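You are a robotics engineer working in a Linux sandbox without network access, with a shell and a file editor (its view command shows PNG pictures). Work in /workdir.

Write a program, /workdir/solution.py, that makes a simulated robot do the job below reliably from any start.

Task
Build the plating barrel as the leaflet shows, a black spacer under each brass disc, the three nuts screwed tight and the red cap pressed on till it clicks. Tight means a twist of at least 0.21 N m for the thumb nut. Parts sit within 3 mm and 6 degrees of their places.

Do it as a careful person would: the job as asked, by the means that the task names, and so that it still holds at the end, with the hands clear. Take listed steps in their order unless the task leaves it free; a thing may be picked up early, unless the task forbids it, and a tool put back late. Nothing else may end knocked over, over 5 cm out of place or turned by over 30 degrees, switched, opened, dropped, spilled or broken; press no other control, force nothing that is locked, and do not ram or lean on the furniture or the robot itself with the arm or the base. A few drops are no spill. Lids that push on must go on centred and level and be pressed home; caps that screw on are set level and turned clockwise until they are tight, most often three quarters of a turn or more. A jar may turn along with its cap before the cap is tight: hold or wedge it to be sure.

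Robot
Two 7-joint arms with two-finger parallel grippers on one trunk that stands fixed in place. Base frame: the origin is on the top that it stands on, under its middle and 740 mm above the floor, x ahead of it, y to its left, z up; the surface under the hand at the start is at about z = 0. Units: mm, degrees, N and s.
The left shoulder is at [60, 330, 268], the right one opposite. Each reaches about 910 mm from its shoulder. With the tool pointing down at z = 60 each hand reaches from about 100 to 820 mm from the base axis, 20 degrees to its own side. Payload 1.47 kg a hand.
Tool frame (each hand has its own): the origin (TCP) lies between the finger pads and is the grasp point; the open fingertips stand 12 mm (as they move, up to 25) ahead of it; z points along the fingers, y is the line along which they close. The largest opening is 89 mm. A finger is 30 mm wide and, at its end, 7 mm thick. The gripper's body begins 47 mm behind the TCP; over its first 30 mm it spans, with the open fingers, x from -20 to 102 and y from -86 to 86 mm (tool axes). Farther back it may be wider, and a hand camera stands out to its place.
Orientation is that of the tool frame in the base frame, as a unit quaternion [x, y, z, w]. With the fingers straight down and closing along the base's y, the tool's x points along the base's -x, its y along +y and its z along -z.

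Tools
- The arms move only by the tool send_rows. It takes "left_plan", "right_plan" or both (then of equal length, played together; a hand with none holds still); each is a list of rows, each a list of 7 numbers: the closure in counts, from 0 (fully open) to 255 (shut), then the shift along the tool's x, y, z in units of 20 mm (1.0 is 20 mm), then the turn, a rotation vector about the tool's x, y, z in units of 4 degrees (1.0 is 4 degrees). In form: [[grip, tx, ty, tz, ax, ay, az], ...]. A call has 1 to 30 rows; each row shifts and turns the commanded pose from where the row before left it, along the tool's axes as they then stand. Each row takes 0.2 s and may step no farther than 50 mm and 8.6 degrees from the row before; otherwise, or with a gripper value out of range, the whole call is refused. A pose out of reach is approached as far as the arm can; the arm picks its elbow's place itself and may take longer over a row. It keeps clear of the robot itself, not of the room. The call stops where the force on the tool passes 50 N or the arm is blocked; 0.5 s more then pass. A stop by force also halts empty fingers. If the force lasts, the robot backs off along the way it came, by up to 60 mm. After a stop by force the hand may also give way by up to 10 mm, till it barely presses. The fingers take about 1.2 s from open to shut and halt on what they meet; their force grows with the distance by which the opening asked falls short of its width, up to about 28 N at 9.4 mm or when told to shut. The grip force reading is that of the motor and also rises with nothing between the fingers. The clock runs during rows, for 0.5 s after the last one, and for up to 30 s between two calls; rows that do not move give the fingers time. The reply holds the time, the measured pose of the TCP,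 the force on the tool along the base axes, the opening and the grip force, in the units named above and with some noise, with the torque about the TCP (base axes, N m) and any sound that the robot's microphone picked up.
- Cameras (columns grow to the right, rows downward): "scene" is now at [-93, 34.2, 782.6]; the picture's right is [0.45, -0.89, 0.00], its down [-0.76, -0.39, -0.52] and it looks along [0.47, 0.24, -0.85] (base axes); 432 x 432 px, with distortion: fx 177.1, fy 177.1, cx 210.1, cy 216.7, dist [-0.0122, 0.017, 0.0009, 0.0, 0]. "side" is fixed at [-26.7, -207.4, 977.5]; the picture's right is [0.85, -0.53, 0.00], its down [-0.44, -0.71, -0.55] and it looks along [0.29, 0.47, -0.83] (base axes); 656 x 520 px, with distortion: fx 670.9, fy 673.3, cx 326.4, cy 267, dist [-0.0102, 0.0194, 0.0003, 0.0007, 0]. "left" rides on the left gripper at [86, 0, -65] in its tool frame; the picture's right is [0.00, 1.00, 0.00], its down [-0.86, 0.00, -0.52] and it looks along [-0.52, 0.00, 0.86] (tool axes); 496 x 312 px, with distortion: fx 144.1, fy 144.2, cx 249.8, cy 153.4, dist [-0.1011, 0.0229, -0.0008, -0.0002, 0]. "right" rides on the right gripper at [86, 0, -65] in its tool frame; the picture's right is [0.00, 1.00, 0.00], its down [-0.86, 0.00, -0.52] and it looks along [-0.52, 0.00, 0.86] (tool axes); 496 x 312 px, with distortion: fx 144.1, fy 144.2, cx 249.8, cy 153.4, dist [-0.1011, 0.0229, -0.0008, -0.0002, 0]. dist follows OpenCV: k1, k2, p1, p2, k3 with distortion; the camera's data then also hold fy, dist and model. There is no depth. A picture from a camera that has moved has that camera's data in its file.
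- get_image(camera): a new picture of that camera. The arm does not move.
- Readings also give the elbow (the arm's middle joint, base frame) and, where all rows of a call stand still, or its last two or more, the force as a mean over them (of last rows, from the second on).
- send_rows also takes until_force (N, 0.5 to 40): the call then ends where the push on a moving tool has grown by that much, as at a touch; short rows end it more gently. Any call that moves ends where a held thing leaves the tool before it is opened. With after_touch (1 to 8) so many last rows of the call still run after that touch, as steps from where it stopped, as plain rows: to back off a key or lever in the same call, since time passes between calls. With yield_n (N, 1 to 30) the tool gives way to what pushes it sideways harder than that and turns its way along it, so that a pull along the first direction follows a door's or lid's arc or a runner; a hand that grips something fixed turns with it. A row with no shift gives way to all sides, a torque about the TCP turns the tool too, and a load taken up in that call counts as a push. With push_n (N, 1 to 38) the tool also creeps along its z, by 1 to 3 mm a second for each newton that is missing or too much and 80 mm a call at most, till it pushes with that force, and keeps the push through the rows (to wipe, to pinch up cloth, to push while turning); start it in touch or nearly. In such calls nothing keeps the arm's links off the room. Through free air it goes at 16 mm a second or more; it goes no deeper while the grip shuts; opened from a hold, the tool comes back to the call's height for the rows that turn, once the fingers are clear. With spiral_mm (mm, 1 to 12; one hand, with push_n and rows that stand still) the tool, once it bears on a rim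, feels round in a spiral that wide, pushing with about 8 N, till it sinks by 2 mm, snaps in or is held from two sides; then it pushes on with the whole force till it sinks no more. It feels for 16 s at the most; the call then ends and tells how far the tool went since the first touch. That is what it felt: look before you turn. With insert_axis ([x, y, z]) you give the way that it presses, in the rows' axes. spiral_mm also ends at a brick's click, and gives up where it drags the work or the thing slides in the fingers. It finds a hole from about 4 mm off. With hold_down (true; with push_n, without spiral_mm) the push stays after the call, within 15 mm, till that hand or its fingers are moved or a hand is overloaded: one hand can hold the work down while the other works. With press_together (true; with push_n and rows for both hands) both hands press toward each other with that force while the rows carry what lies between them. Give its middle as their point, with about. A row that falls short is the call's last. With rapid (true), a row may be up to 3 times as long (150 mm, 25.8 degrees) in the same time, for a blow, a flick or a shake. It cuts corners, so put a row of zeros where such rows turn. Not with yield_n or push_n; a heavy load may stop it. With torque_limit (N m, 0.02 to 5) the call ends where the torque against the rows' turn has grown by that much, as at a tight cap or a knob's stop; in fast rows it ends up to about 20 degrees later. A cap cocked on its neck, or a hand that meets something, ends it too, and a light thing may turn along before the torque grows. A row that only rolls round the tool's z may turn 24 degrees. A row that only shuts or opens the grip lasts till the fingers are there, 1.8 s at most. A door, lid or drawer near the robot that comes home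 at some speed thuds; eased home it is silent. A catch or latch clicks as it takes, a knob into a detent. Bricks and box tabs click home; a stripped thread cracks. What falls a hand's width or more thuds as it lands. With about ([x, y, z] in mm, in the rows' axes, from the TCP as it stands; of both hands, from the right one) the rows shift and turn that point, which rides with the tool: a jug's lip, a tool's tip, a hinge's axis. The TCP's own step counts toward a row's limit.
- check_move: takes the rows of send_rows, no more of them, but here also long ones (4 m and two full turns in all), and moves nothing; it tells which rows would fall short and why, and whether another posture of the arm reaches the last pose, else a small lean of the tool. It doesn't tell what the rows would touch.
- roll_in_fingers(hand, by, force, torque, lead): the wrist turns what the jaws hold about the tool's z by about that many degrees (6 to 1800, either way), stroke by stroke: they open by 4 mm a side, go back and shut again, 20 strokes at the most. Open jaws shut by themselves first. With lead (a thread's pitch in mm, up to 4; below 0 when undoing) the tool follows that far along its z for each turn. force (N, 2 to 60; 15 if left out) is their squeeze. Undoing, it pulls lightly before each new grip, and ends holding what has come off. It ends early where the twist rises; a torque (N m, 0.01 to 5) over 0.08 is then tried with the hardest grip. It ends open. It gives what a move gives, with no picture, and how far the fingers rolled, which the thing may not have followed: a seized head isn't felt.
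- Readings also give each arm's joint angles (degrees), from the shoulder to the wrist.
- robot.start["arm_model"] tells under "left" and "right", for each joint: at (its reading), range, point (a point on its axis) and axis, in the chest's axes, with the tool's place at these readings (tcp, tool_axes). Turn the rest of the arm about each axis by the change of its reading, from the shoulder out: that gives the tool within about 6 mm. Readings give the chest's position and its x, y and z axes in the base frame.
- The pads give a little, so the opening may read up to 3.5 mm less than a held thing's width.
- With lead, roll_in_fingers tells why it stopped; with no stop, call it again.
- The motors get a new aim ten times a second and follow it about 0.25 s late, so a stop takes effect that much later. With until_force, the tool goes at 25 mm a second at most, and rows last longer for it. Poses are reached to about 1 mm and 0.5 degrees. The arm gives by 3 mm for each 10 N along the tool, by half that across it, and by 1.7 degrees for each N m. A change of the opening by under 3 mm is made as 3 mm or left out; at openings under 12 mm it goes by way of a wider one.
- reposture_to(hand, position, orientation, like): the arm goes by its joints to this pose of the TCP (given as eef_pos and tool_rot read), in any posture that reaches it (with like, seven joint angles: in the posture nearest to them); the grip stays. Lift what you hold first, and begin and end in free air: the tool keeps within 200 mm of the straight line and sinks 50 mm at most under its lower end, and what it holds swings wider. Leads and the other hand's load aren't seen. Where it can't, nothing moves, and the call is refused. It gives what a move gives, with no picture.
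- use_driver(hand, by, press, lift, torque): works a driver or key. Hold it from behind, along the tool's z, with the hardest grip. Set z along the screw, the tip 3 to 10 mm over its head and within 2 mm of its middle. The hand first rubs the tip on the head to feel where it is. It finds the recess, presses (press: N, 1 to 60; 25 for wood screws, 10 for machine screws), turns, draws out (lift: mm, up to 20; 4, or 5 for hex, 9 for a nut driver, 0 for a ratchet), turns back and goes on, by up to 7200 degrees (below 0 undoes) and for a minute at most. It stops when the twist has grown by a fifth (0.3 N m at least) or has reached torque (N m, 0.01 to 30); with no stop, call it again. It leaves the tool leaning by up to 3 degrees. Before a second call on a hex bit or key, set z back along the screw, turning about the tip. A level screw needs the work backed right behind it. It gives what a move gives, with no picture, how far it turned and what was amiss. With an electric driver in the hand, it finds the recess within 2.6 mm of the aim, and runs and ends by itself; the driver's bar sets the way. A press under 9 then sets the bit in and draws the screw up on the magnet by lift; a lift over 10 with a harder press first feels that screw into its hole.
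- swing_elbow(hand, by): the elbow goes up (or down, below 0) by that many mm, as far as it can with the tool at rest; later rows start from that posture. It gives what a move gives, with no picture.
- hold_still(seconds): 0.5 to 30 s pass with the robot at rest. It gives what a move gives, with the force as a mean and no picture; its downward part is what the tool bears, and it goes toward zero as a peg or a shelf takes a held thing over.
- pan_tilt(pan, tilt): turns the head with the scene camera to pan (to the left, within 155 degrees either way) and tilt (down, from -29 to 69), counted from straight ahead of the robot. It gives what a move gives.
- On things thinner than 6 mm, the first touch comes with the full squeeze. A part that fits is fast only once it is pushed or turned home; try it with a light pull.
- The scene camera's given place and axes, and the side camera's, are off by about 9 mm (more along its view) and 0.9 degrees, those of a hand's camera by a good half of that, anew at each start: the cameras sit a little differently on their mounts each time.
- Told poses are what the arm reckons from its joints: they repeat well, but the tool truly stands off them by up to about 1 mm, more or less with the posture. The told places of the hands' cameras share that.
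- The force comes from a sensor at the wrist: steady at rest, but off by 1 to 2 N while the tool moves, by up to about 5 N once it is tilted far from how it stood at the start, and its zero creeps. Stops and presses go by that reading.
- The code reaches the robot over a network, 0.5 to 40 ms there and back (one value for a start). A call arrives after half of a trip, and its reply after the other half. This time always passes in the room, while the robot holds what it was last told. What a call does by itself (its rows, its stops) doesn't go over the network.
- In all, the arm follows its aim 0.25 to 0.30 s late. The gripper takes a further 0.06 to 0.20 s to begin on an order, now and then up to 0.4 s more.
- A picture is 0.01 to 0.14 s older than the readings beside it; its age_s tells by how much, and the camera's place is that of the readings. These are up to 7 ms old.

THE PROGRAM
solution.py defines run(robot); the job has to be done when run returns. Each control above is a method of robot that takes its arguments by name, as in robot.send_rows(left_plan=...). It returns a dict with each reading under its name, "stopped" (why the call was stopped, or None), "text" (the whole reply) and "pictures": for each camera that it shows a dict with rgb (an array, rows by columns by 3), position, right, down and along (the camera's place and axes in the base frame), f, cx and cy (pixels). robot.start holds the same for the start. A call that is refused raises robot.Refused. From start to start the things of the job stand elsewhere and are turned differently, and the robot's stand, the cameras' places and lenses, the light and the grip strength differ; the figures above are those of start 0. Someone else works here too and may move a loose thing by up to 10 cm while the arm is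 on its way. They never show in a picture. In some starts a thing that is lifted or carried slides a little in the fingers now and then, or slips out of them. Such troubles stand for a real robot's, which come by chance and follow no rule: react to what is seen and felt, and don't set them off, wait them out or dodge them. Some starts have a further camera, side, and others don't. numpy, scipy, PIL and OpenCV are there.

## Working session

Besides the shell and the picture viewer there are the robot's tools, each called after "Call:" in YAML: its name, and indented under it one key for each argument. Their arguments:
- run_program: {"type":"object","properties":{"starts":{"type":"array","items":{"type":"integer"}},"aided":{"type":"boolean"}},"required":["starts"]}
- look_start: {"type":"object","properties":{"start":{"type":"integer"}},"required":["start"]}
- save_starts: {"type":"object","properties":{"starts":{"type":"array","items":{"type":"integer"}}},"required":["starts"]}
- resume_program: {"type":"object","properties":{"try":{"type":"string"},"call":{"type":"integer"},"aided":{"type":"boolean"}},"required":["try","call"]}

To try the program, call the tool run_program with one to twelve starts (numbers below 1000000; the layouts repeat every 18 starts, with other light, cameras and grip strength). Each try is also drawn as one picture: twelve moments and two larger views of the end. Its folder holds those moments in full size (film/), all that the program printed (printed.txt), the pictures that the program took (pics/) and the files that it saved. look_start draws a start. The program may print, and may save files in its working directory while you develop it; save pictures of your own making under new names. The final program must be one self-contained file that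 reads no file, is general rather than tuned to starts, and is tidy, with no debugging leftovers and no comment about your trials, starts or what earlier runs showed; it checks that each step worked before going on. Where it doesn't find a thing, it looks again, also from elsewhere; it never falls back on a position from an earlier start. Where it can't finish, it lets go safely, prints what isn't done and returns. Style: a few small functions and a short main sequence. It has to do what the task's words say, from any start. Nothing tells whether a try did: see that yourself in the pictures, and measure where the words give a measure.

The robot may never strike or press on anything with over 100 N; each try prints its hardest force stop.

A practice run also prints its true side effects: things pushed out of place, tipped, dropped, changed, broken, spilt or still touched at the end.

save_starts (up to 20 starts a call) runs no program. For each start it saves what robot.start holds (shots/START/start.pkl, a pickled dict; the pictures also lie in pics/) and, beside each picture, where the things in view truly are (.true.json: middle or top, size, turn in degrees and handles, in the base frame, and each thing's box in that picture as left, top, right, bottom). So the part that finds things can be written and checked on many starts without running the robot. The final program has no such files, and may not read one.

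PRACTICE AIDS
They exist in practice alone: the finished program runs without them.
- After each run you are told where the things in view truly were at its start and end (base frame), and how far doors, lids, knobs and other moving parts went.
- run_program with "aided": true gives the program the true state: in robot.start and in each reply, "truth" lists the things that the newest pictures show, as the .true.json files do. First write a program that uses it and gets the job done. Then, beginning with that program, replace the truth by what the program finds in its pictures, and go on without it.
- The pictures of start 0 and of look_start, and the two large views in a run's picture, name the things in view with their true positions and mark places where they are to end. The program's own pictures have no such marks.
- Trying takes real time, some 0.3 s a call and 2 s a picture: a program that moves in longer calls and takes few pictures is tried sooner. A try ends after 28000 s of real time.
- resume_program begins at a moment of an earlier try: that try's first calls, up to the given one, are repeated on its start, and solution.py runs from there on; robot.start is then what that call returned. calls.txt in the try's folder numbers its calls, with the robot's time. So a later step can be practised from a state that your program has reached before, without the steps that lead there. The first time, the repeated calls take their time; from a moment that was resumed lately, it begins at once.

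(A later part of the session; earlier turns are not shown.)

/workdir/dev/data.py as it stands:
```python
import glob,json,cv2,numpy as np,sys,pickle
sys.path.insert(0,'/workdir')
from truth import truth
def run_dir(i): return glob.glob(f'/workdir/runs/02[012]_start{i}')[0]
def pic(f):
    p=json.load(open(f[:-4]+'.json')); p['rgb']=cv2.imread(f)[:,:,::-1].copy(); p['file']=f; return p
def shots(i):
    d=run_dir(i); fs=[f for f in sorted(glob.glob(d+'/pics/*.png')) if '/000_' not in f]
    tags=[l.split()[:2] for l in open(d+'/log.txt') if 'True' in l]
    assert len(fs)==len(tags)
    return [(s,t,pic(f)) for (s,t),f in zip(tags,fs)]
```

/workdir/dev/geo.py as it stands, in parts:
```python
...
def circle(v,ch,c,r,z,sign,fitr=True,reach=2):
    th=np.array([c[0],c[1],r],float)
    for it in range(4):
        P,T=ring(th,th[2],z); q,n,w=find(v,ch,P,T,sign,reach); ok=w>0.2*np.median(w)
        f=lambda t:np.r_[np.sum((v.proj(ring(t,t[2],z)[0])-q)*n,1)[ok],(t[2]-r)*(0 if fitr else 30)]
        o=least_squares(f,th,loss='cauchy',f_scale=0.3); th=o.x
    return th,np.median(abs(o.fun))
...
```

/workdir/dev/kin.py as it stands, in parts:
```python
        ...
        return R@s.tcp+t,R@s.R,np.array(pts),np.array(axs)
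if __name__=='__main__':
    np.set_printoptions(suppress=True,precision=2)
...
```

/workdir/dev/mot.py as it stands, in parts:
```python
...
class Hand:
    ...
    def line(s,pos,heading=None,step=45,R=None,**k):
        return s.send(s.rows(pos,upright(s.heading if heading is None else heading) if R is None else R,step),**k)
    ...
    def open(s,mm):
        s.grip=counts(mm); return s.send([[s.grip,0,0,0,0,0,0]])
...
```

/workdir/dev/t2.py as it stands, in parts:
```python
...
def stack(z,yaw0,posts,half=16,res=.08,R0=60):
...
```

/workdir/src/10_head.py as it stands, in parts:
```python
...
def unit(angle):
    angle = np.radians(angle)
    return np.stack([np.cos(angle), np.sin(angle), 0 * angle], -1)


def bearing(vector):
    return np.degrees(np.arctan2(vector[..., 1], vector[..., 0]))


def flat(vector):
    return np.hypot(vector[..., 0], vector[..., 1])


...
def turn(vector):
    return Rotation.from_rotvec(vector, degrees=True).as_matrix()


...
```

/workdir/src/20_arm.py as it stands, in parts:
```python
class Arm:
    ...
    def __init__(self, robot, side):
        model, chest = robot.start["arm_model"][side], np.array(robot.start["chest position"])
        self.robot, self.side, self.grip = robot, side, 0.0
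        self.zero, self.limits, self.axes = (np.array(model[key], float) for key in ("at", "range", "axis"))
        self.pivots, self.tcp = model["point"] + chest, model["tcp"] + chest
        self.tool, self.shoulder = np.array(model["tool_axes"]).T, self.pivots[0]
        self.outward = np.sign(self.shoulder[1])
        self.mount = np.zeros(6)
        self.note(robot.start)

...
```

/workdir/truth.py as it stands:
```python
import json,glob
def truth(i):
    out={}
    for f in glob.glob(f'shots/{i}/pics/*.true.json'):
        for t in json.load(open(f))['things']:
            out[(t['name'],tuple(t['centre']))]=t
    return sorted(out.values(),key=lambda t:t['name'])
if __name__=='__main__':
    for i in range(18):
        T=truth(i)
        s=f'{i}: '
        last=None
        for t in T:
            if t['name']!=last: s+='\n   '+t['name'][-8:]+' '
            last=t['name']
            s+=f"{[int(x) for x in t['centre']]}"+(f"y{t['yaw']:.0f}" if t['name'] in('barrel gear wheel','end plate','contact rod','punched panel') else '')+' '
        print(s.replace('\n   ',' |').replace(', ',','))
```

View /workdir/view/a.png

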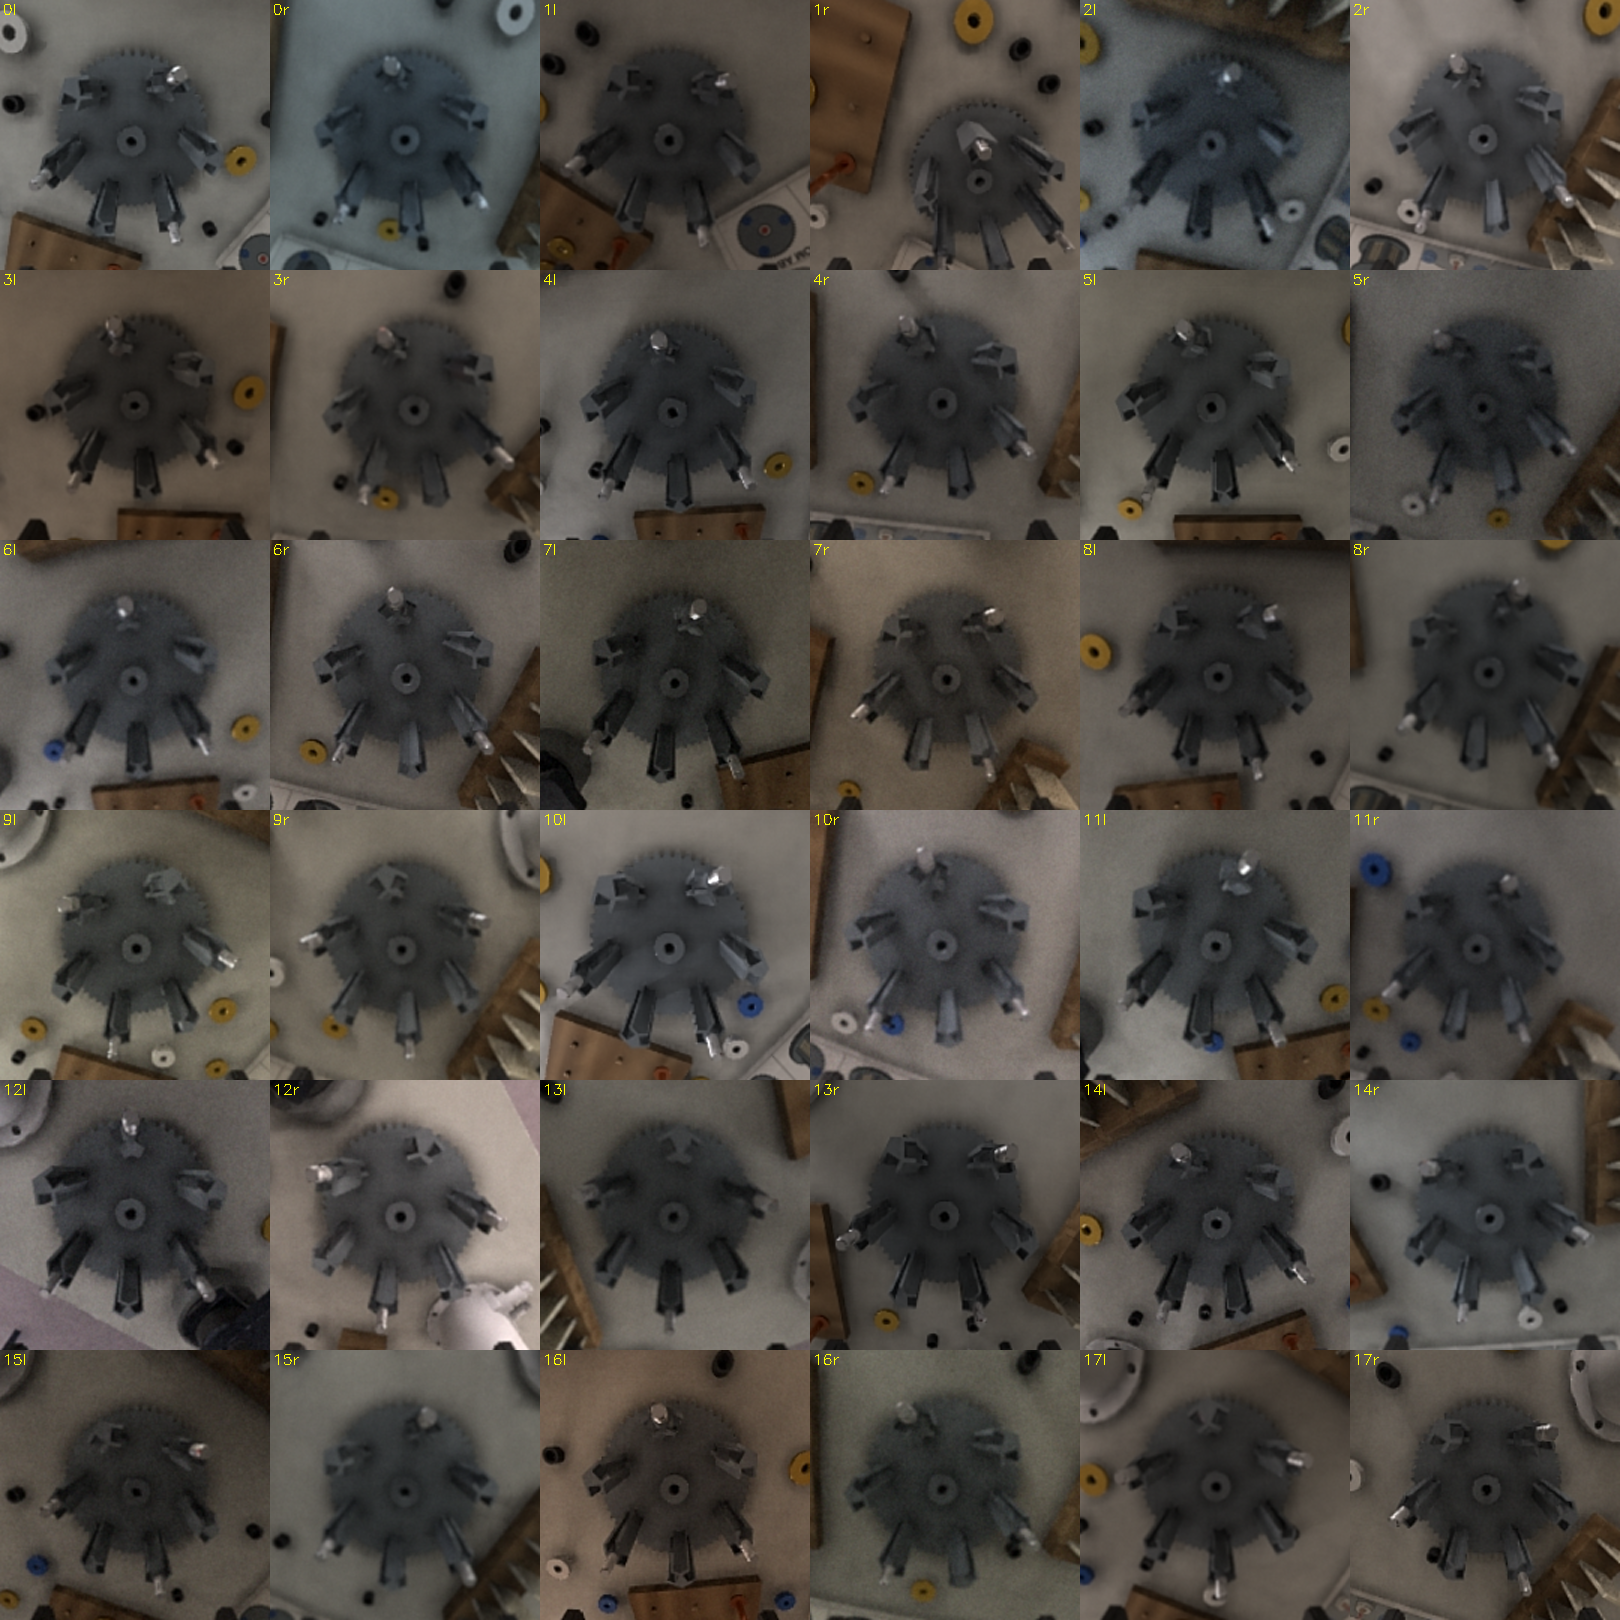

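```bash
cd /workdir; python - <<'E'
import sys; sys.path.insert(0,'dev')
from data import *
ims=[]
for i in (1,2,3,4,5,7,9,12,13,15):
    S=shots(i)
    p=[p for s,t,p in S if t=='rack'][0]
    im=cv2.resize(p['rgb'][30:170,130:370,::-1],None,fx=2.5,fy=2.5,interpolation=cv2.INTER_CUBIC); cv2.putText(im,f'{i}',(2,14),0,.5,(0,255,255)); ims.append(im)
for i in (1,5):
    p=[p for s,t,p in shots(i) if t=='plate'][0]
    im=cv2.resize(p['rgb'][20:160,130:370,::-1],None,fx=2.5,fy=2.5,interpolation=cv2.INTER_CUBIC); cv2.putText(im,f'{i}',(2,14),0,.5,(0,255,255)); ims.append(im)
cv2.imwrite('view/a.png',np.vstack([np.hstack(ims[k:k+3]) for k in range(0,12,3)]))
E
```

```text
(no output)
```

View /workdir/view/a.png

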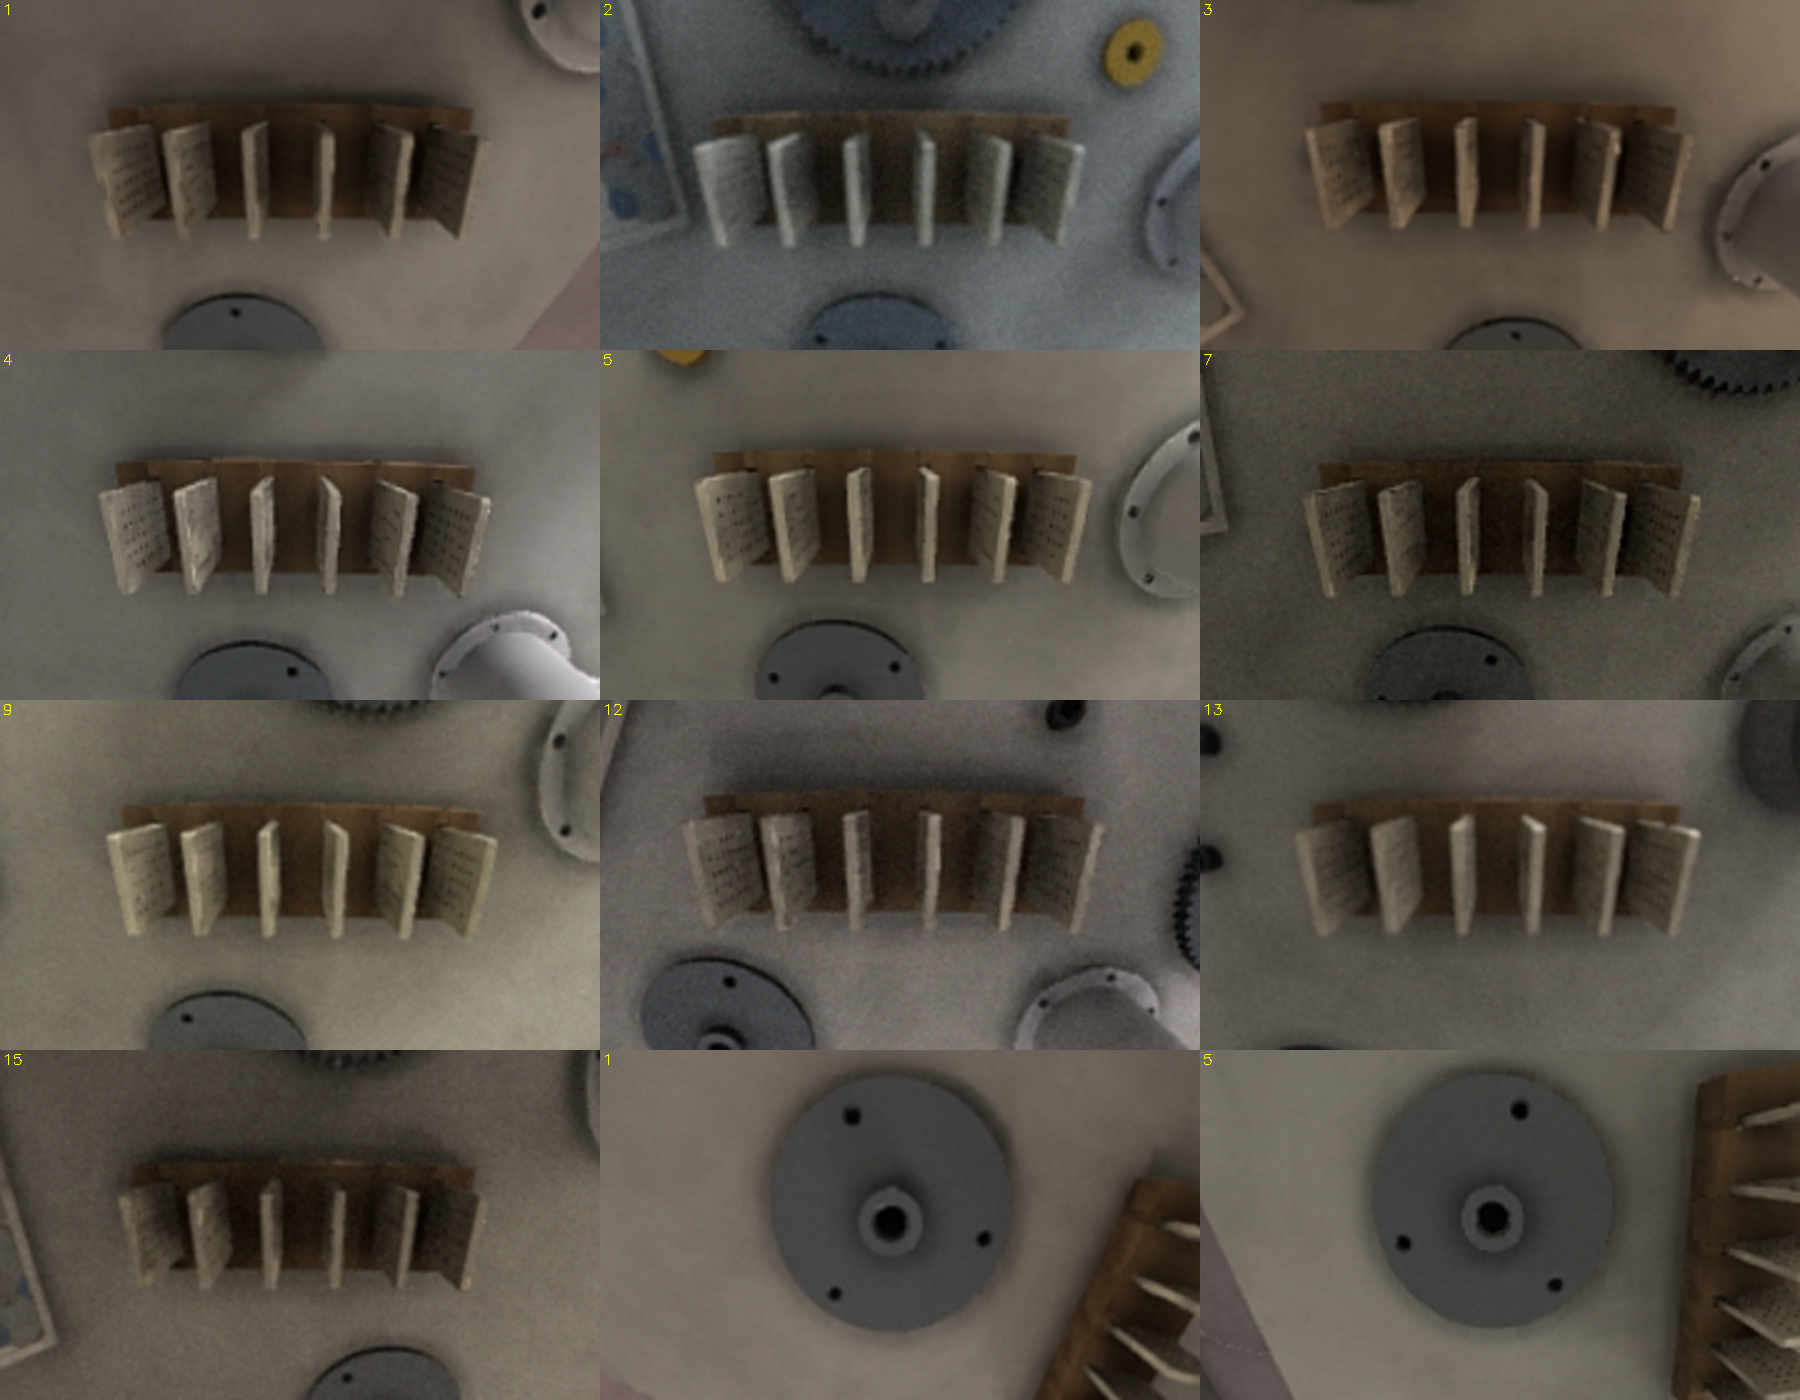

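```bash
cd /workdir; cat > src/30_picture.py <<'E'
LIGHT, YELLOW, BLUE, RED, WARM = np.array(
    [[1 / 3, 1 / 3, 1 / 3], [-0.4, 1.4, -1], [-1, 0, 1], [1, -1.5, 0.5], [1, 0, -1]], np.float32)


class Picture:
    """A hand camera's picture: the logarithm of its colours, with the bench's grey at zero."""

    def __init__(self, arm, data):
        self.arm, self.data = arm, data
        self.told = Rotation.from_matrix(np.array([data["right"], data["down"], data["along"]]).T).as_matrix()
        colours = np.log(cv2.GaussianBlur(np.asarray(data["rgb"], np.float32), (0, 0), 0.6) + 6)
        some = colours[::3, ::3].reshape(-1, 3)
        grey = np.median(some - some.mean(1, keepdims=True), 0)
        some = colours[:170:2, 100:400:2].reshape(-1, 3)
        for _ in range(3):
            grey = np.median(some[np.argsort(np.ptp(some - grey, axis=1))[:len(some) // 4]], 0)
        self.colours = colours - grey

    def camera(self):
        """The camera's place and axes, corrected by what is known of its mount."""
        return self.data["position"] + self.told @ self.arm.mount[:3], self.told @ turn(self.arm.mount[3:])

    def project(self, points):
        eye, axes = self.camera()
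        seen = (points - eye) @ axes
        x, y = (np.clip(seen[..., i] / np.maximum(seen[..., 2], 1), -4, 4) for i in (0, 1))
        k1, k2, p1, p2, k3 = self.data["dist"]
        r2 = x * x + y * y
        gain = 1 + r2 * (k1 + r2 * (k2 + r2 * k3))
        return np.stack([self.data["cx"] + self.data["f"] * (x * gain + 2 * p1 * x * y + p2 * (r2 + 2 * x * x)),
                         self.data["cy"] + self.data["fy"] * (y * gain + 2 * p2 * x * y + p1 * (r2 + 2 * y * y))], -1)

    def sample(self, pixels, channel, rows=182):
        """A colour channel at these pixels; NaN outside the picture and where the fingers begin."""
        grid = pixels.reshape(-1, pixels.shape[-2], 2).astype(np.float32)
        values = cv2.remap(self.colours[:rows] @ channel, grid, None, cv2.INTER_CUBIC, borderValue=np.nan)
        return values.reshape(pixels.shape[:-1])


def ring(radius, z, sign, foot=None, centre=(0, 0)):
    """Edge points, as rows of: x, y, z, outward bearing, sign of the inside's contrast, z of the wall's foot."""
    angles = np.linspace(0, 360, int(np.clip(2.5 * radius, 16, 72)), endpoint=False)
    return np.array([[*(centre + radius * unit(a)[:2]), z, a, sign, z if foot is None else foot] for a in angles])


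def side(start, end, z, sign, count, foot=None):
    """Edge points along a line that has the inside on its left."""
    start, end = np.array(start, float), np.array(end, float)
    return np.array([[*(start + (end - start) * (i + 1) / (count + 1)), z, bearing(end - start) - 90, sign,
                      z if foot is None else foot] for i in range(count)])


def placed(shape, pose):
    """Edge points turned by pose[3] and moved to pose[:3]."""
    shape = shape + [0, 0, 0, pose[3], 0, pose[2]]
    shape[:, :3] = shape[:, :3] @ turn(pose[3] * UP).T + pose[:3]
    return shape


def outline(picture, shape, pose):
    """Where the edge points lie in the picture, and the outward normals there."""
    shape = placed(shape, pose)
    facing = np.sum((picture.camera()[0] - shape[:, :3]) * unit(shape[:, 3]), 1) > 0
    points = np.c_[shape[:, :2], np.where(facing, shape[:, 5], shape[:, 2])]
    pixels = picture.project(points)
    along = picture.project(points + unit(shape[:, 3] + 90) / 10) - pixels
    return pixels, np.c_[-along[:, 1], along[:, 0]] / flat(along)[:, None]


def contrast(step, shape):
    return np.nan_to_num(np.where(shape[:, 4] == 0, abs(step), step * shape[:, 4]))


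def search(picture, shape, channel, pose, reach, yaws=(0,)):
    """The pose within `reach` mm, at one of the turns, whose outline meets the most contrast."""
    steps = np.arange(-reach, reach + 0.1, max(1, reach / 12))
    shifts = np.stack(np.meshgrid(steps, steps, 0, 0), -1).reshape(-1, 4)
    scores = []
    for yaw in yaws:
        start = pose + [0, 0, 0, yaw]
        pixels, normals = outline(picture, shape, start)
        rates = np.array([outline(picture, shape, start + shift)[0] - pixels for shift in np.eye(4)[:2]])
        pixels = pixels + np.einsum("si,ipk->spk", shifts[:, :2], np.clip(rates, -3, 3))
        step = picture.sample(pixels - normals, channel) - picture.sample(pixels + normals, channel)
        scores.append(np.tanh(contrast(step, shape) / 0.3).mean(1))
    yaw, shift = np.unravel_index(np.argmax(scores), np.shape(scores))
    return pose + shifts[shift] + [0, 0, 0, yaws[yaw]]


def edges(picture, shape, channel, pose, reach):
    """The strongest edge near each outline point: its pixel, the normal there and a weight."""
    pixels, normals = outline(picture, shape, pose)
    steps = np.arange(-reach - 0.5, reach + 0.51, 0.125)
    profile = picture.sample(pixels + steps[:, None, None] * normals, channel)
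    slope = contrast(profile[:-8] - profile[8:], shape)
    best = slope.argmax(0)
    weight = np.clip(slope.max(0) / 0.1, 0, 1) * (best > 0) * (best < len(slope) - 1)
    return pixels + steps[4 + best, None] * normals, normals, weight


def misfit(picture, shape, pose, found):
    pixels, normals, weight = found
    return weight * np.sum((outline(picture, shape, pose)[0] - pixels) * normals, 1)


def fit(picture, shape, channel, pose, free=(0, 1)):
    """Refine the free entries of a pose (x, y, z, yaw) by the edges; also the share of the outline that agrees."""
    basis = np.eye(4)[list(free)]
    for reach in (2.5, 2, 1.5):
        found = edges(picture, shape, channel, pose, reach)
        change = least_squares(lambda x: np.r_[misfit(picture, shape, pose + x @ basis, found), x / 50],
                               np.zeros(len(basis)), loss="cauchy", f_scale=0.4, xtol=1e-3, ftol=1e-4).x
        pose = pose + change @ basis
    return pose, np.mean(found[2] * (abs(misfit(picture, shape, pose, found)) < 0.7))


def calibrate(arm, pictures, shape, pose):
    """Find how the hand's camera sits on its mount from several pictures of the wheel; gives the wheel's pose."""
    poses = [fit(picture, shape, LIGHT, search(picture, shape, LIGHT, pose, 12), (0, 1, 3))[0] for picture in pictures]
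    for reach in (2.5, 2, 1.5, 1.5):
        found = [edges(picture, shape, LIGHT, start, reach) for picture, start in zip(pictures, poses)]

        def residuals(x):
            arm.mount = x[3:]
            wheel = np.insert(x[:3], 2, 0)
            return np.concatenate([misfit(picture, shape, wheel, seen) for picture, seen in zip(pictures, found)]
                                  + [x[3:6] / 8, x[6:]])

        best = least_squares(residuals, np.r_[np.delete(pose, 2), arm.mount], loss="soft_l1" if reach > 2 else "cauchy",
                             f_scale=0.4, xtol=1e-4, ftol=1e-4).x
        arm.mount, pose = best[3:], np.insert(best[:3], 2, 0)
        poses = [pose] * len(pictures)
    return pose
E
cat > dev/lib.py <<'E'
import sys,glob,types,time,pickle
sys.path.insert(0,'/workdir/dev')
for _f in sorted(glob.glob('/workdir/src/*.py')): exec(compile(open(_f).read(),_f,'exec'))
from data import *
np.set_printoptions(suppress=True,precision=2,linewidth=170)
def wheel_truth(i):
    t=[t for t in truth(i) if 'wheel' in t['name']][0]; return np.array([*t['centre'][:2],0,t['yaw']],float)
def load(i,mounts=None):
    A={s:types.SimpleNamespace(side=s,mount=np.zeros(6) if mounts is None else mounts[i,s]) for s in('left','right')}
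    return A,[(s,t,Picture(A[s],p)) for s,t,p in shots(i)]
def draw(p,shape,pose,box=None,sc=5,gain=1.0):
    im=np.clip(np.exp(p.colours)*120*gain,0,255).astype(np.uint8)[:,:,::-1]
    px,n=outline(p,shape,pose)
    c=px.mean(0); h=box or int(abs(px-c).max()+8); x0,y0=int(c[0]-h),int(c[1]-h)
    im=cv2.copyMakeBorder(im,200,200,200,200,0)[y0+200:y0+200+2*h,x0+200:x0+200+2*h]
    im=cv2.resize(im,None,fx=sc,fy=sc,interpolation=cv2.INTER_CUBIC)
    for q in px: cv2.circle(im,(int((q[0]-x0+.5)*sc),int((q[1]-y0+.5)*sc)),1,(0,0,255),-1)
    return im
def sheet(ims,cols,out='/workdir/view/a.png'):
    h=max(i.shape[0] for i in ims); w=max(i.shape[1] for i in ims)
    ims=[cv2.copyMakeBorder(i,0,h-i.shape[0],0,w-i.shape[1],0) for i in ims]
    while len(ims)%cols: ims.append(ims[0]*0)
    cv2.imwrite(out,np.vstack([np.hstack(ims[i:i+cols]) for i in range(0,len(ims),cols)]))
E
cat > dev/t5.py <<'E'
from lib import *
shape=np.vstack([ring(15,26,1),ring(5.5,26,-1),ring(5.5,26,-1),ring(79,16,-1)])
M={};W={}
for i in range(18):
    A,S=load(i); w=wheel_truth(i)
    for side_ in A:
        P=[p for s,t,p in S if s==side_ and t=='wheel']
        t=time.time(); pose=calibrate(A[side_],P,shape,w)
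        M[i,side_]=A[side_].mount; W[i,side_]=pose
        print(i,side_,len(P),(pose-w)[:2],A[side_].mount,round(time.time()-t,1))
pickle.dump((M,W),open('/workdir/dev/m0.pkl','wb'))
E
cd dev; python t5.py
```

```text
Traceback (most recent call last):
  File "/workdir/dev/t5.py", line 5, in <module>
    A,S=load(i); w=wheel_truth(i)
                   ~~~~~~~~~~~^^^
  File "/workdir/dev/lib.py", line 7, in wheel_truth
    t=[t for t in truth(i) if 'wheel' in t['name']][0]; return np.array([*t['centre'][:2],0,t['yaw']],float)
      ~~~~~~~~~~~~~~~~~~~~~~~~~~~~~~~~~~~~~~~~~~~~~^^^
IndexError: list index out of range
```

```bash
cd /workdir; sed -i "s#glob.glob(f'shots/#glob.glob(f'/workdir/shots/#" truth.py; cd dev; python t5.py
```

```text
0 left 5 [-0.4   0.52] [ 4.96 -3.26  3.67  0.24 -0.68  1.16] 0.6
0 right 5 [-0.24 -0.33] [ 1.9  -3.52 -0.56 -0.68  0.01 -0.56] 0.5
1 left 5 [-0.73 -0.37] [ 5.89 -2.85  6.73 -0.07  0.03  0.  ] 0.6
1 right 5 [-0.24 -1.5 ] [ 1.66  0.35  1.92 -0.11  0.61 -0.46] 0.6
2 left 5 [0.22 0.11] [ 3.71 -6.52  1.32 -0.21  0.19  0.01] 0.6
2 right 5 [ 0.64 -0.37] [ 2.54 -0.33  0.66  0.03 -0.17 -0.22] 0.5
3 left 5 [0.8  1.19] [ 1.16  1.75  1.72 -0.16 -0.16  0.14] 0.6
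3 right 5 [0.68 1.01] [-5.22 -1.59  2.26 -0.06 -0.57  0.06] 0.6
4 left 5 [-0.16 -0.82] [ 3.61 -6.39  0.62 -0.49 -0.02 -0.09] 0.6
4 right 5 [-0.37 -0.39] [ 4.06  4.4   2.05 -0.01 -0.1  -0.23] 0.4
5 left 5 [-0.18 -0.5 ] [ 3.8  -1.15  4.68 -0.24  0.11  0.06] 0.3
5 right 5 [-1.18  0.4 ] [-0.65  0.23 -0.47 -0.47  0.69 -0.12] 0.4
6 left 5 [-0.82  0.11] [-1.81 -1.26 -0.86  0.2   0.74 -0.14] 0.3
6 right 5 [-0.41 -0.28] [ 3.32 -0.99  3.28 -0.   -1.09 -0.06] 0.4
7 left 5 [-0.48  0.25] [ 1.29 -4.64  2.68  0.24 -0.13  0.13] 0.4
7 right 5 [-0.66 -0.16] [-0.11  0.25 -2.39 -0.24 -0.21 -0.08] 0.5
8 left 5 [-0.26  0.39] [-0.72  0.65  5.11 -0.08 -0.23 -0.39] 0.5
8 right 5 [-0.34 -0.72] [-3.45  2.94  7.12 -0.09 -0.25  0.06] 0.3
9 left 5 [ 0.65 -0.19] [-1.58 -7.19  1.47 -1.5   0.76 -1.56] 0.4
9 right 3 [ 0.02 -1.47] [ 7.43  1.43 -0.02  0.37 -1.23 -0.08] 0.2
10 left 5 [-0.73 -0.63] [ 3.07 -4.36 15.59  0.17  0.39  0.45] 0.5
10 right 5 [-0.76 -0.38] [ 3.33  0.49  8.64  0.1   0.14 -0.07] 0.4
11 left 5 [0.25 0.3 ] [ 0.39 -1.54 13.54 -0.05 -0.03  0.25] 0.5
11 right 5 [-0.17  0.03] [ 8.17 -1.49 -0.11 -0.28  0.08  0.18] 0.5
12 left 5 [ 0.3  -0.37] [ 1.44 -1.65 14.42 -0.53  0.69  0.1 ] 0.5
12 right 5 [ 0.75 -0.5 ] [ 3.8  -0.08  8.51 -0.03 -0.21  0.86] 0.5
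13 left 4 [ 0.45 -0.43] [-0.01 -2.69  6.24 -0.47  0.13  0.5 ] 0.4
13 right 5 [ 0.08 -0.59] [ 2.07  1.4   8.47  0.12 -0.23 -0.14] 0.4
14 left 5 [ 0.29 -0.93] [-0.48 -3.22  6.07  0.56 -0.11 -0.28] 0.3
14 right 5 [-0.02 -0.36] [-2.23  0.95 -0.46 -0.08 -0.38 -0.14] 0.3
15 left 5 [-0.7   0.49] [  3.01 -13.77  -4.21  -3.01  -0.67  -0.16] 0.4
15 right 4 [ 0.05 -0.62] [-0.83 -5.22  1.32 -0.2  -0.07  1.12] 0.3
16 left 5 [ 0.09 -0.3 ] [ 2.92  0.24  0.84  0.33 -0.18 -0.24] 0.3
16 right 5 [-0.29 -0.49] [ 2.6  -3.11  5.12 -0.18 -0.31  0.87] 0.4
17 left 5 [-0.29  0.56] [ 0.47 -2.07  3.36 -0.54 -0.15 -0.11] 0.4
17 right 2 [-1.32 -0.31] [-1.88 -2.13  0.37 -0.15  0.23  0.13] 0.1
```

```bash
cd /workdir/dev; cat > t6.py <<'E'
from lib import *
M,W=pickle.load(open(sys.argv[1],'rb'))
def patch(p,pose,cx,z,half,res,ang):
    g=np.arange(-half,half+1e-6,res); X,Y=np.meshgrid(g+cx,-g)
    P=np.stack([X,Y,X*0+z],-1)@turn((pose[3]+ang)*UP).T+pose[:3]
    return p.sample(p.project(P),LIGHT)
acc={k:[] for k in('plain','stud','studtop','hub','rim')}
for i in range(18):
    A,S=load(i,M)
    for s,t,p in S:
        if t!='wheel' or abs(M[i,s][2])>7 or abs(M[i,s][3:]).max()>1: continue
        w=W[i,s]
        for k in range(6):
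            acc['stud' if k%2 else 'plain'].append(patch(p,w,58,107.5,20,.1,60*k))
            if k%2: acc['studtop'].append(patch(p,w,58,131,20,.1,60*k))
            acc['rim'].append(patch(p,w,70,16,20,.1,60*k+30))
        acc['hub'].append(patch(p,w,0,26,20,.1,0))
ims=[]
for k,v in acc.items():
    m=np.nanmean(v,0); lo,hi=np.percentile(m,[.5,99.5]); im=cv2.cvtColor(np.clip((m-lo)/(hi-lo)*255,0,255).astype(np.uint8),8)
    cx={'hub':0,'rim':70}.get(k,58)
    for x in range(cx-20,cx+21):
        if x%5==0: cv2.line(im,((x-cx+20)*10,0),((x-cx+20)*10,400),(0,120,255)); cv2.putText(im,str(x),((x-cx+20)*10,12),0,.4,(0,255,255))
    for y in range(-20,21,5): cv2.line(im,(0,(20-y)*10),(400,(20-y)*10),(0,120,255)); cv2.putText(im,str(y),(0,(20-y)*10),0,.4,(0,255,255))
    ims.append(im); print(k,len(v),lo,hi)
sheet(ims,3)
E
python t6.py m0.pkl
```

```text
plain 333 -0.9614871740341187 -0.154863178730011
stud 333 -0.9913210868835449 -0.12318966537714005
studtop 333 -0.6223927736282349 -0.1097530722618103
hub 111 -2.222632884979248 -0.5225318670272827
rim 666 -0.9084535837173462 -0.22372785210609436
```

View /workdir/view/a.png

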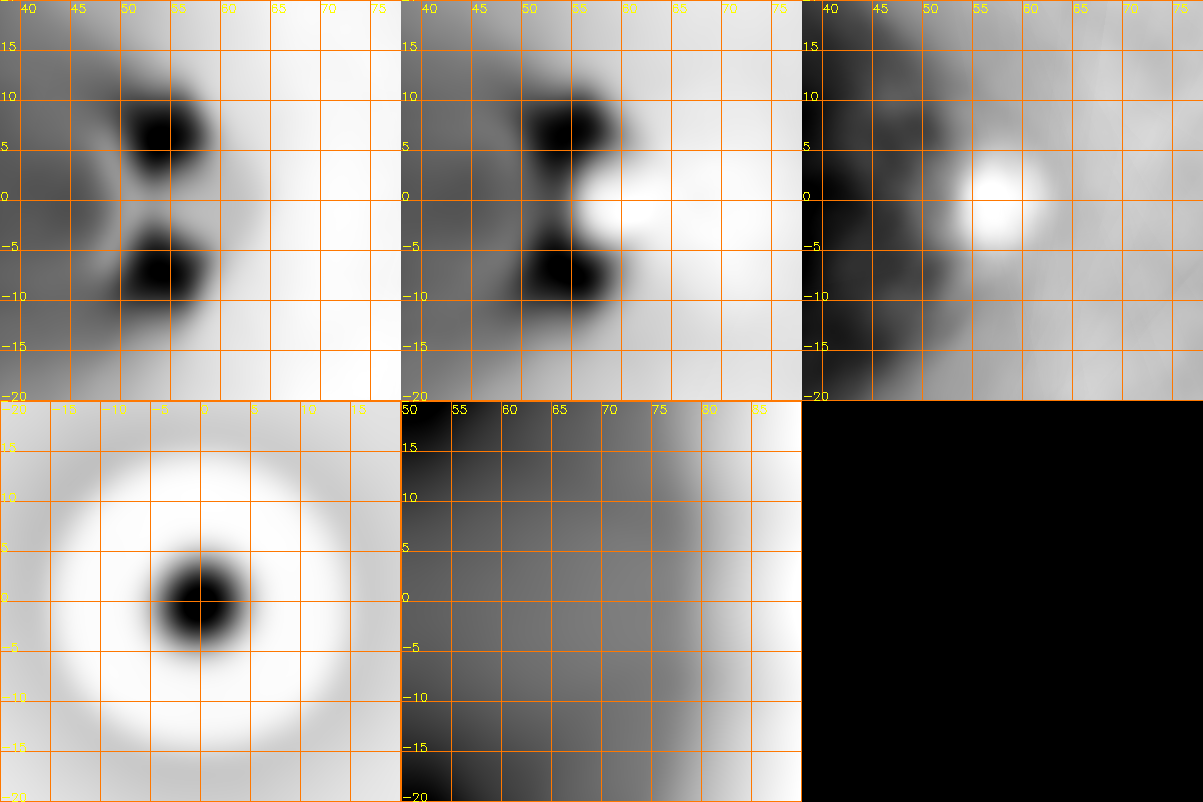

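```bash
cd /workdir/dev; cat > t7.py <<'E'
from lib import *
def half():
    c=[(58.5,33.8),(45.4,26.2),(45.4,19.2),(49,19.2),(49,25),(55,25),(55,19.2),(58.5,19.2)]
    E=[(1,2,0,3),(2,3,0,1),(3,4,1,2),(4,5,1,3),(5,6,1,2),(6,7,0,1),(7,0,0,5)]
    return np.vstack([side(c[a],c[b],107.5,s,n) for a,b,s,n in E]),np.concatenate([[k]*e[3] for k,e in enumerate(E)])
h,g=half(); h=np.vstack([h,h*[1,-1,1,-1,1,1]]); g=np.r_[g,g]
posts=np.vstack([placed(h,np.array([0,0,0,30+60*k])) for k in range(6)]); g=np.tile(g,6)
parts=[posts,ring(15,26,1),ring(5.5,26,-1),ring(5.5,26,-1),ring(80.5,16,-1)]
shape=np.vstack(parts); g=np.r_[g,np.concatenate([[7+k]*len(p) for k,p in enumerate(parts[1:])])]
if __name__=='__main__':
  M={};W={};R=[];ims=[]
  for i in range(18):
    A,S=load(i); w=wheel_truth(i)
    for side_ in A:
        P=[p for s,t,p in S if s==side_ and t=='wheel']
        t=time.time(); pose=calibrate(A[side_],P,shape,w)
        M[i,side_]=A[side_].mount; W[i,side_]=pose
        F=np.array([fit(p,posts,LIGHT,pose+[1,-1,0,1],(0,1,3))[0]-pose for p in P])
        print(i,side_[0],len(P),(pose-w)[[0,1,3]],A[side_].mount,'rms',np.sqrt((F**2).mean(0))[[0,1,3]],round(time.time()-t,1))
        for p in P:
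            f=edges(p,shape,LIGHT,pose,1.5); e=misfit(p,shape,pose,(f[0],f[1],1)); R.append(np.c_[g,e,f[2]])
        if i in(1,5,13): ims.append(draw(P[0],shape,pose,gain=1.6,sc=4))
  pickle.dump((M,W),open('/workdir/dev/m1.pkl','wb')); R=np.vstack(R)
  for k in range(11):
    r=R[R[:,0]==k]; ok=r[:,2]>.3; print(k,'w',r[:,2].mean().round(2),'median px',np.median(r[ok,1]).round(2),'mad',np.median(abs(r[ok,1]-np.median(r[ok,1]))).round(2))
  m=np.array(list(M.values())); print(m.mean(0),m.std(0)); sheet(ims,3)
E
python t7.py
```

```text
0 l 5 [-0.24  0.54 -1.  ] [ 4.22 -2.2  -0.97  0.1  -0.27  0.63] rms [0.12 0.16 0.29] 0.5
0 r 5 [ 0.02 -0.1   0.07] [ 0.02 -1.13 -6.23 -0.63  0.56 -0.71] rms [0.15 0.11 0.17] 0.5
1 l 5 [-0.43 -0.35 -0.58] [ 3.89 -0.9   1.   -0.09  0.42  0.32] rms [0.18 0.21 0.11] 0.5
1 r 5 [ 0.13 -0.48 -0.19] [ 2.15  2.19 -3.3   0.02  0.38 -0.22] rms [0.21 0.24 0.18] 0.6
2 l 5 [ 0.49  0.19 -0.11] [ 2.6  -4.2  -2.74 -0.11  0.49  0.04] rms [0.19 0.26 0.14] 0.5
2 r 5 [0.8  0.1  0.01] [ 0.48 -0.06 -2.7  -0.21  0.5  -0.65] rms [0.12 0.25 0.15] 0.5
3 l 5 [0.85 1.02 0.06] [-0.06  5.09 -3.79  0.1   0.19 -0.06] rms [0.32 0.18 0.17] 0.5
3 r 5 [ 0.74  0.98 -0.03] [-6.56  0.58 -2.17  0.02 -0.35  0.34] rms [0.27 0.18 0.15] 0.5
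4 l 5 [-0.16 -0.73  0.09] [ 0.29 -6.39 -4.22 -0.9   0.97 -0.49] rms [0.24 0.21 0.11] 0.5
4 r 5 [-0.2  -0.34  0.14] [ 1.79  6.87 -3.15  0.13  0.56 -0.4 ] rms [0.19 0.28 0.21] 0.6
5 l 5 [ 0.14 -0.42  0.32] [ 3.17  2.52 -0.72  0.1   0.45 -0.37] rms [0.11 0.13 0.2 ] 0.6
5 r 5 [-0.99  0.04  0.52] [-0.01  1.29 -5.84 -0.61  0.64 -0.27] rms [0.14 0.26 0.22] 0.6
6 l 5 [-0.51  0.33  0.55] [ 0.27 -0.66 -5.62 -0.04  0.23 -0.14] rms [0.15 0.25 0.15] 0.5
6 r 5 [-0.2   0.09  1.01] [-1.39  0.54 -0.54 -0.02  0.35 -0.7 ] rms [0.11 0.11 0.14] 0.4
7 l 5 [-0.25  0.12 -0.04] [-0.42 -3.53 -0.61  0.22  0.2   0.31] rms [0.09 0.1  0.14] 0.5
7 r 5 [-0.32 -0.15  0.3 ] [-0.42  0.53 -7.55 -0.64 -0.03 -0.39] rms [0.17 0.22 0.19] 0.5
8 l 5 [ 0.22 -0.03 -0.13] [-3.49  2.59 -1.51 -0.18  0.36 -0.19] rms [0.22 0.2  0.22] 0.5
8 r 5 [-0.3  -0.69  0.47] [-2.74  3.78  0.01 -0.42 -0.46  0.14] rms [0.17 0.27 0.29] 0.5
9 l 5 [ 0.65 -0.2  -0.81] [-3.92 -1.15 -2.76 -0.54  0.78 -0.05] rms [0.13 0.12 0.08] 0.8
9 r 3 [ 0.33 -1.08  0.46] [ 2.91  1.82 -5.31  0.02  0.34 -0.98] rms [0.22 0.2  0.11] 0.5
10 l 5 [-0.58 -0.51 -0.73] [ 4.77 -3.05  9.05 -0.06 -0.07  0.47] rms [0.17 0.09 0.09] 1.0
10 r 5 [-0.6  -0.22 -0.32] [ 2.34  1.49  3.44 -0.16  0.39 -0.03] rms [0.18 0.3  0.14] 0.8
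11 l 5 [ 0.29  0.09 -0.82] [-0.2   1.1   8.36  0.07  0.    0.51] rms [0.12 0.07 0.25] 0.9
11 r 5 [ 0.38 -0.14  0.62] [ 5.88 -0.04 -9.26 -0.72  0.88 -0.27] rms [0.22 0.31 0.17] 1.1
12 l 5 [ 0.29 -0.1   0.44] [ 3.36  1.68  9.23 -0.12  0.25 -0.09] rms [0.17 0.1  0.14] 0.7
12 r 5 [ 0.6  -0.33  0.24] [ 1.32  0.73  2.47 -0.35  0.73  0.22] rms [0.11 0.33 0.14] 0.5
13 l 4 [ 0.54 -0.77 -0.25] [ 0.12 -1.15  1.5  -0.49  0.27  0.14] rms [0.04 0.2  0.15] 0.6
13 r 5 [ 0.16 -0.54 -0.15] [ 1.23  2.84  2.98  0.   -0.04 -0.14] rms [0.27 0.26 0.14] 0.7
14 l 5 [ 0.4  -0.79 -0.13] [-1.04 -2.96  1.49  0.22  0.01 -0.2 ] rms [0.13 0.21 0.24] 0.7
14 r 5 [ 0.27 -0.09  0.19] [-4.24  1.59 -5.52 -0.32  0.16 -0.29] rms [0.16 0.15 0.13] 0.8
15 l 5 [-0.15  0.58 -0.06] [ 0.77 -1.23 -9.27 -0.84 -0.27 -0.25] rms [0.85 0.84 0.19] 0.9
15 r 4 [ 0.34 -0.03  0.17] [-0.7  -2.17 -3.2   0.04 -0.05  0.98] rms [0.26 0.29 0.24] 0.6
16 l 5 [ 0.09 -0.26  0.03] [ 2.6  -0.89 -4.56 -0.34 -0.13 -0.13] rms [0.17 0.2  0.19] 0.5
16 r 5 [-0.48 -0.47 -0.24] [ 1.54 -0.64  1.5  -0.05  0.1   0.45] rms [0.2  0.2  0.28] 0.5
17 l 5 [-0.32  0.49 -0.22] [ 0.17  1.91 -1.7  -0.05 -0.08 -0.13] rms [0.17 0.28 0.14] 0.5
17 r 2 [-0.6   0.17 -0.03] [-4.97  1.2  -5.41 -0.05  1.01  0.1 ] rms [0.02 0.02 0.03] 0.2
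0 w 0.53 median px -0.13 mad 0.37
1 w 0.7 median px -0.37 mad 0.38
2 w 0.8 median px 0.38 mad 0.38
3 w 0.83 median px 0.38 mad 0.38
4 w 0.73 median px 0.75 mad 0.37
5 w 0.79 median px 0.0 mad 0.38
6 w 0.59 median px 0.25 mad 0.38
7 w 0.97 median px 0.0 mad 0.25
8 w 0.69 median px 1.0 mad 0.25
9 w 0.69 median px 1.0 mad 0.25
10 w 0.54 median px -0.25 mad 0.5
[ 0.44  0.22 -1.6  -0.19  0.26 -0.07] [2.75 2.57 4.47 0.3  0.36 0.4 ]
```

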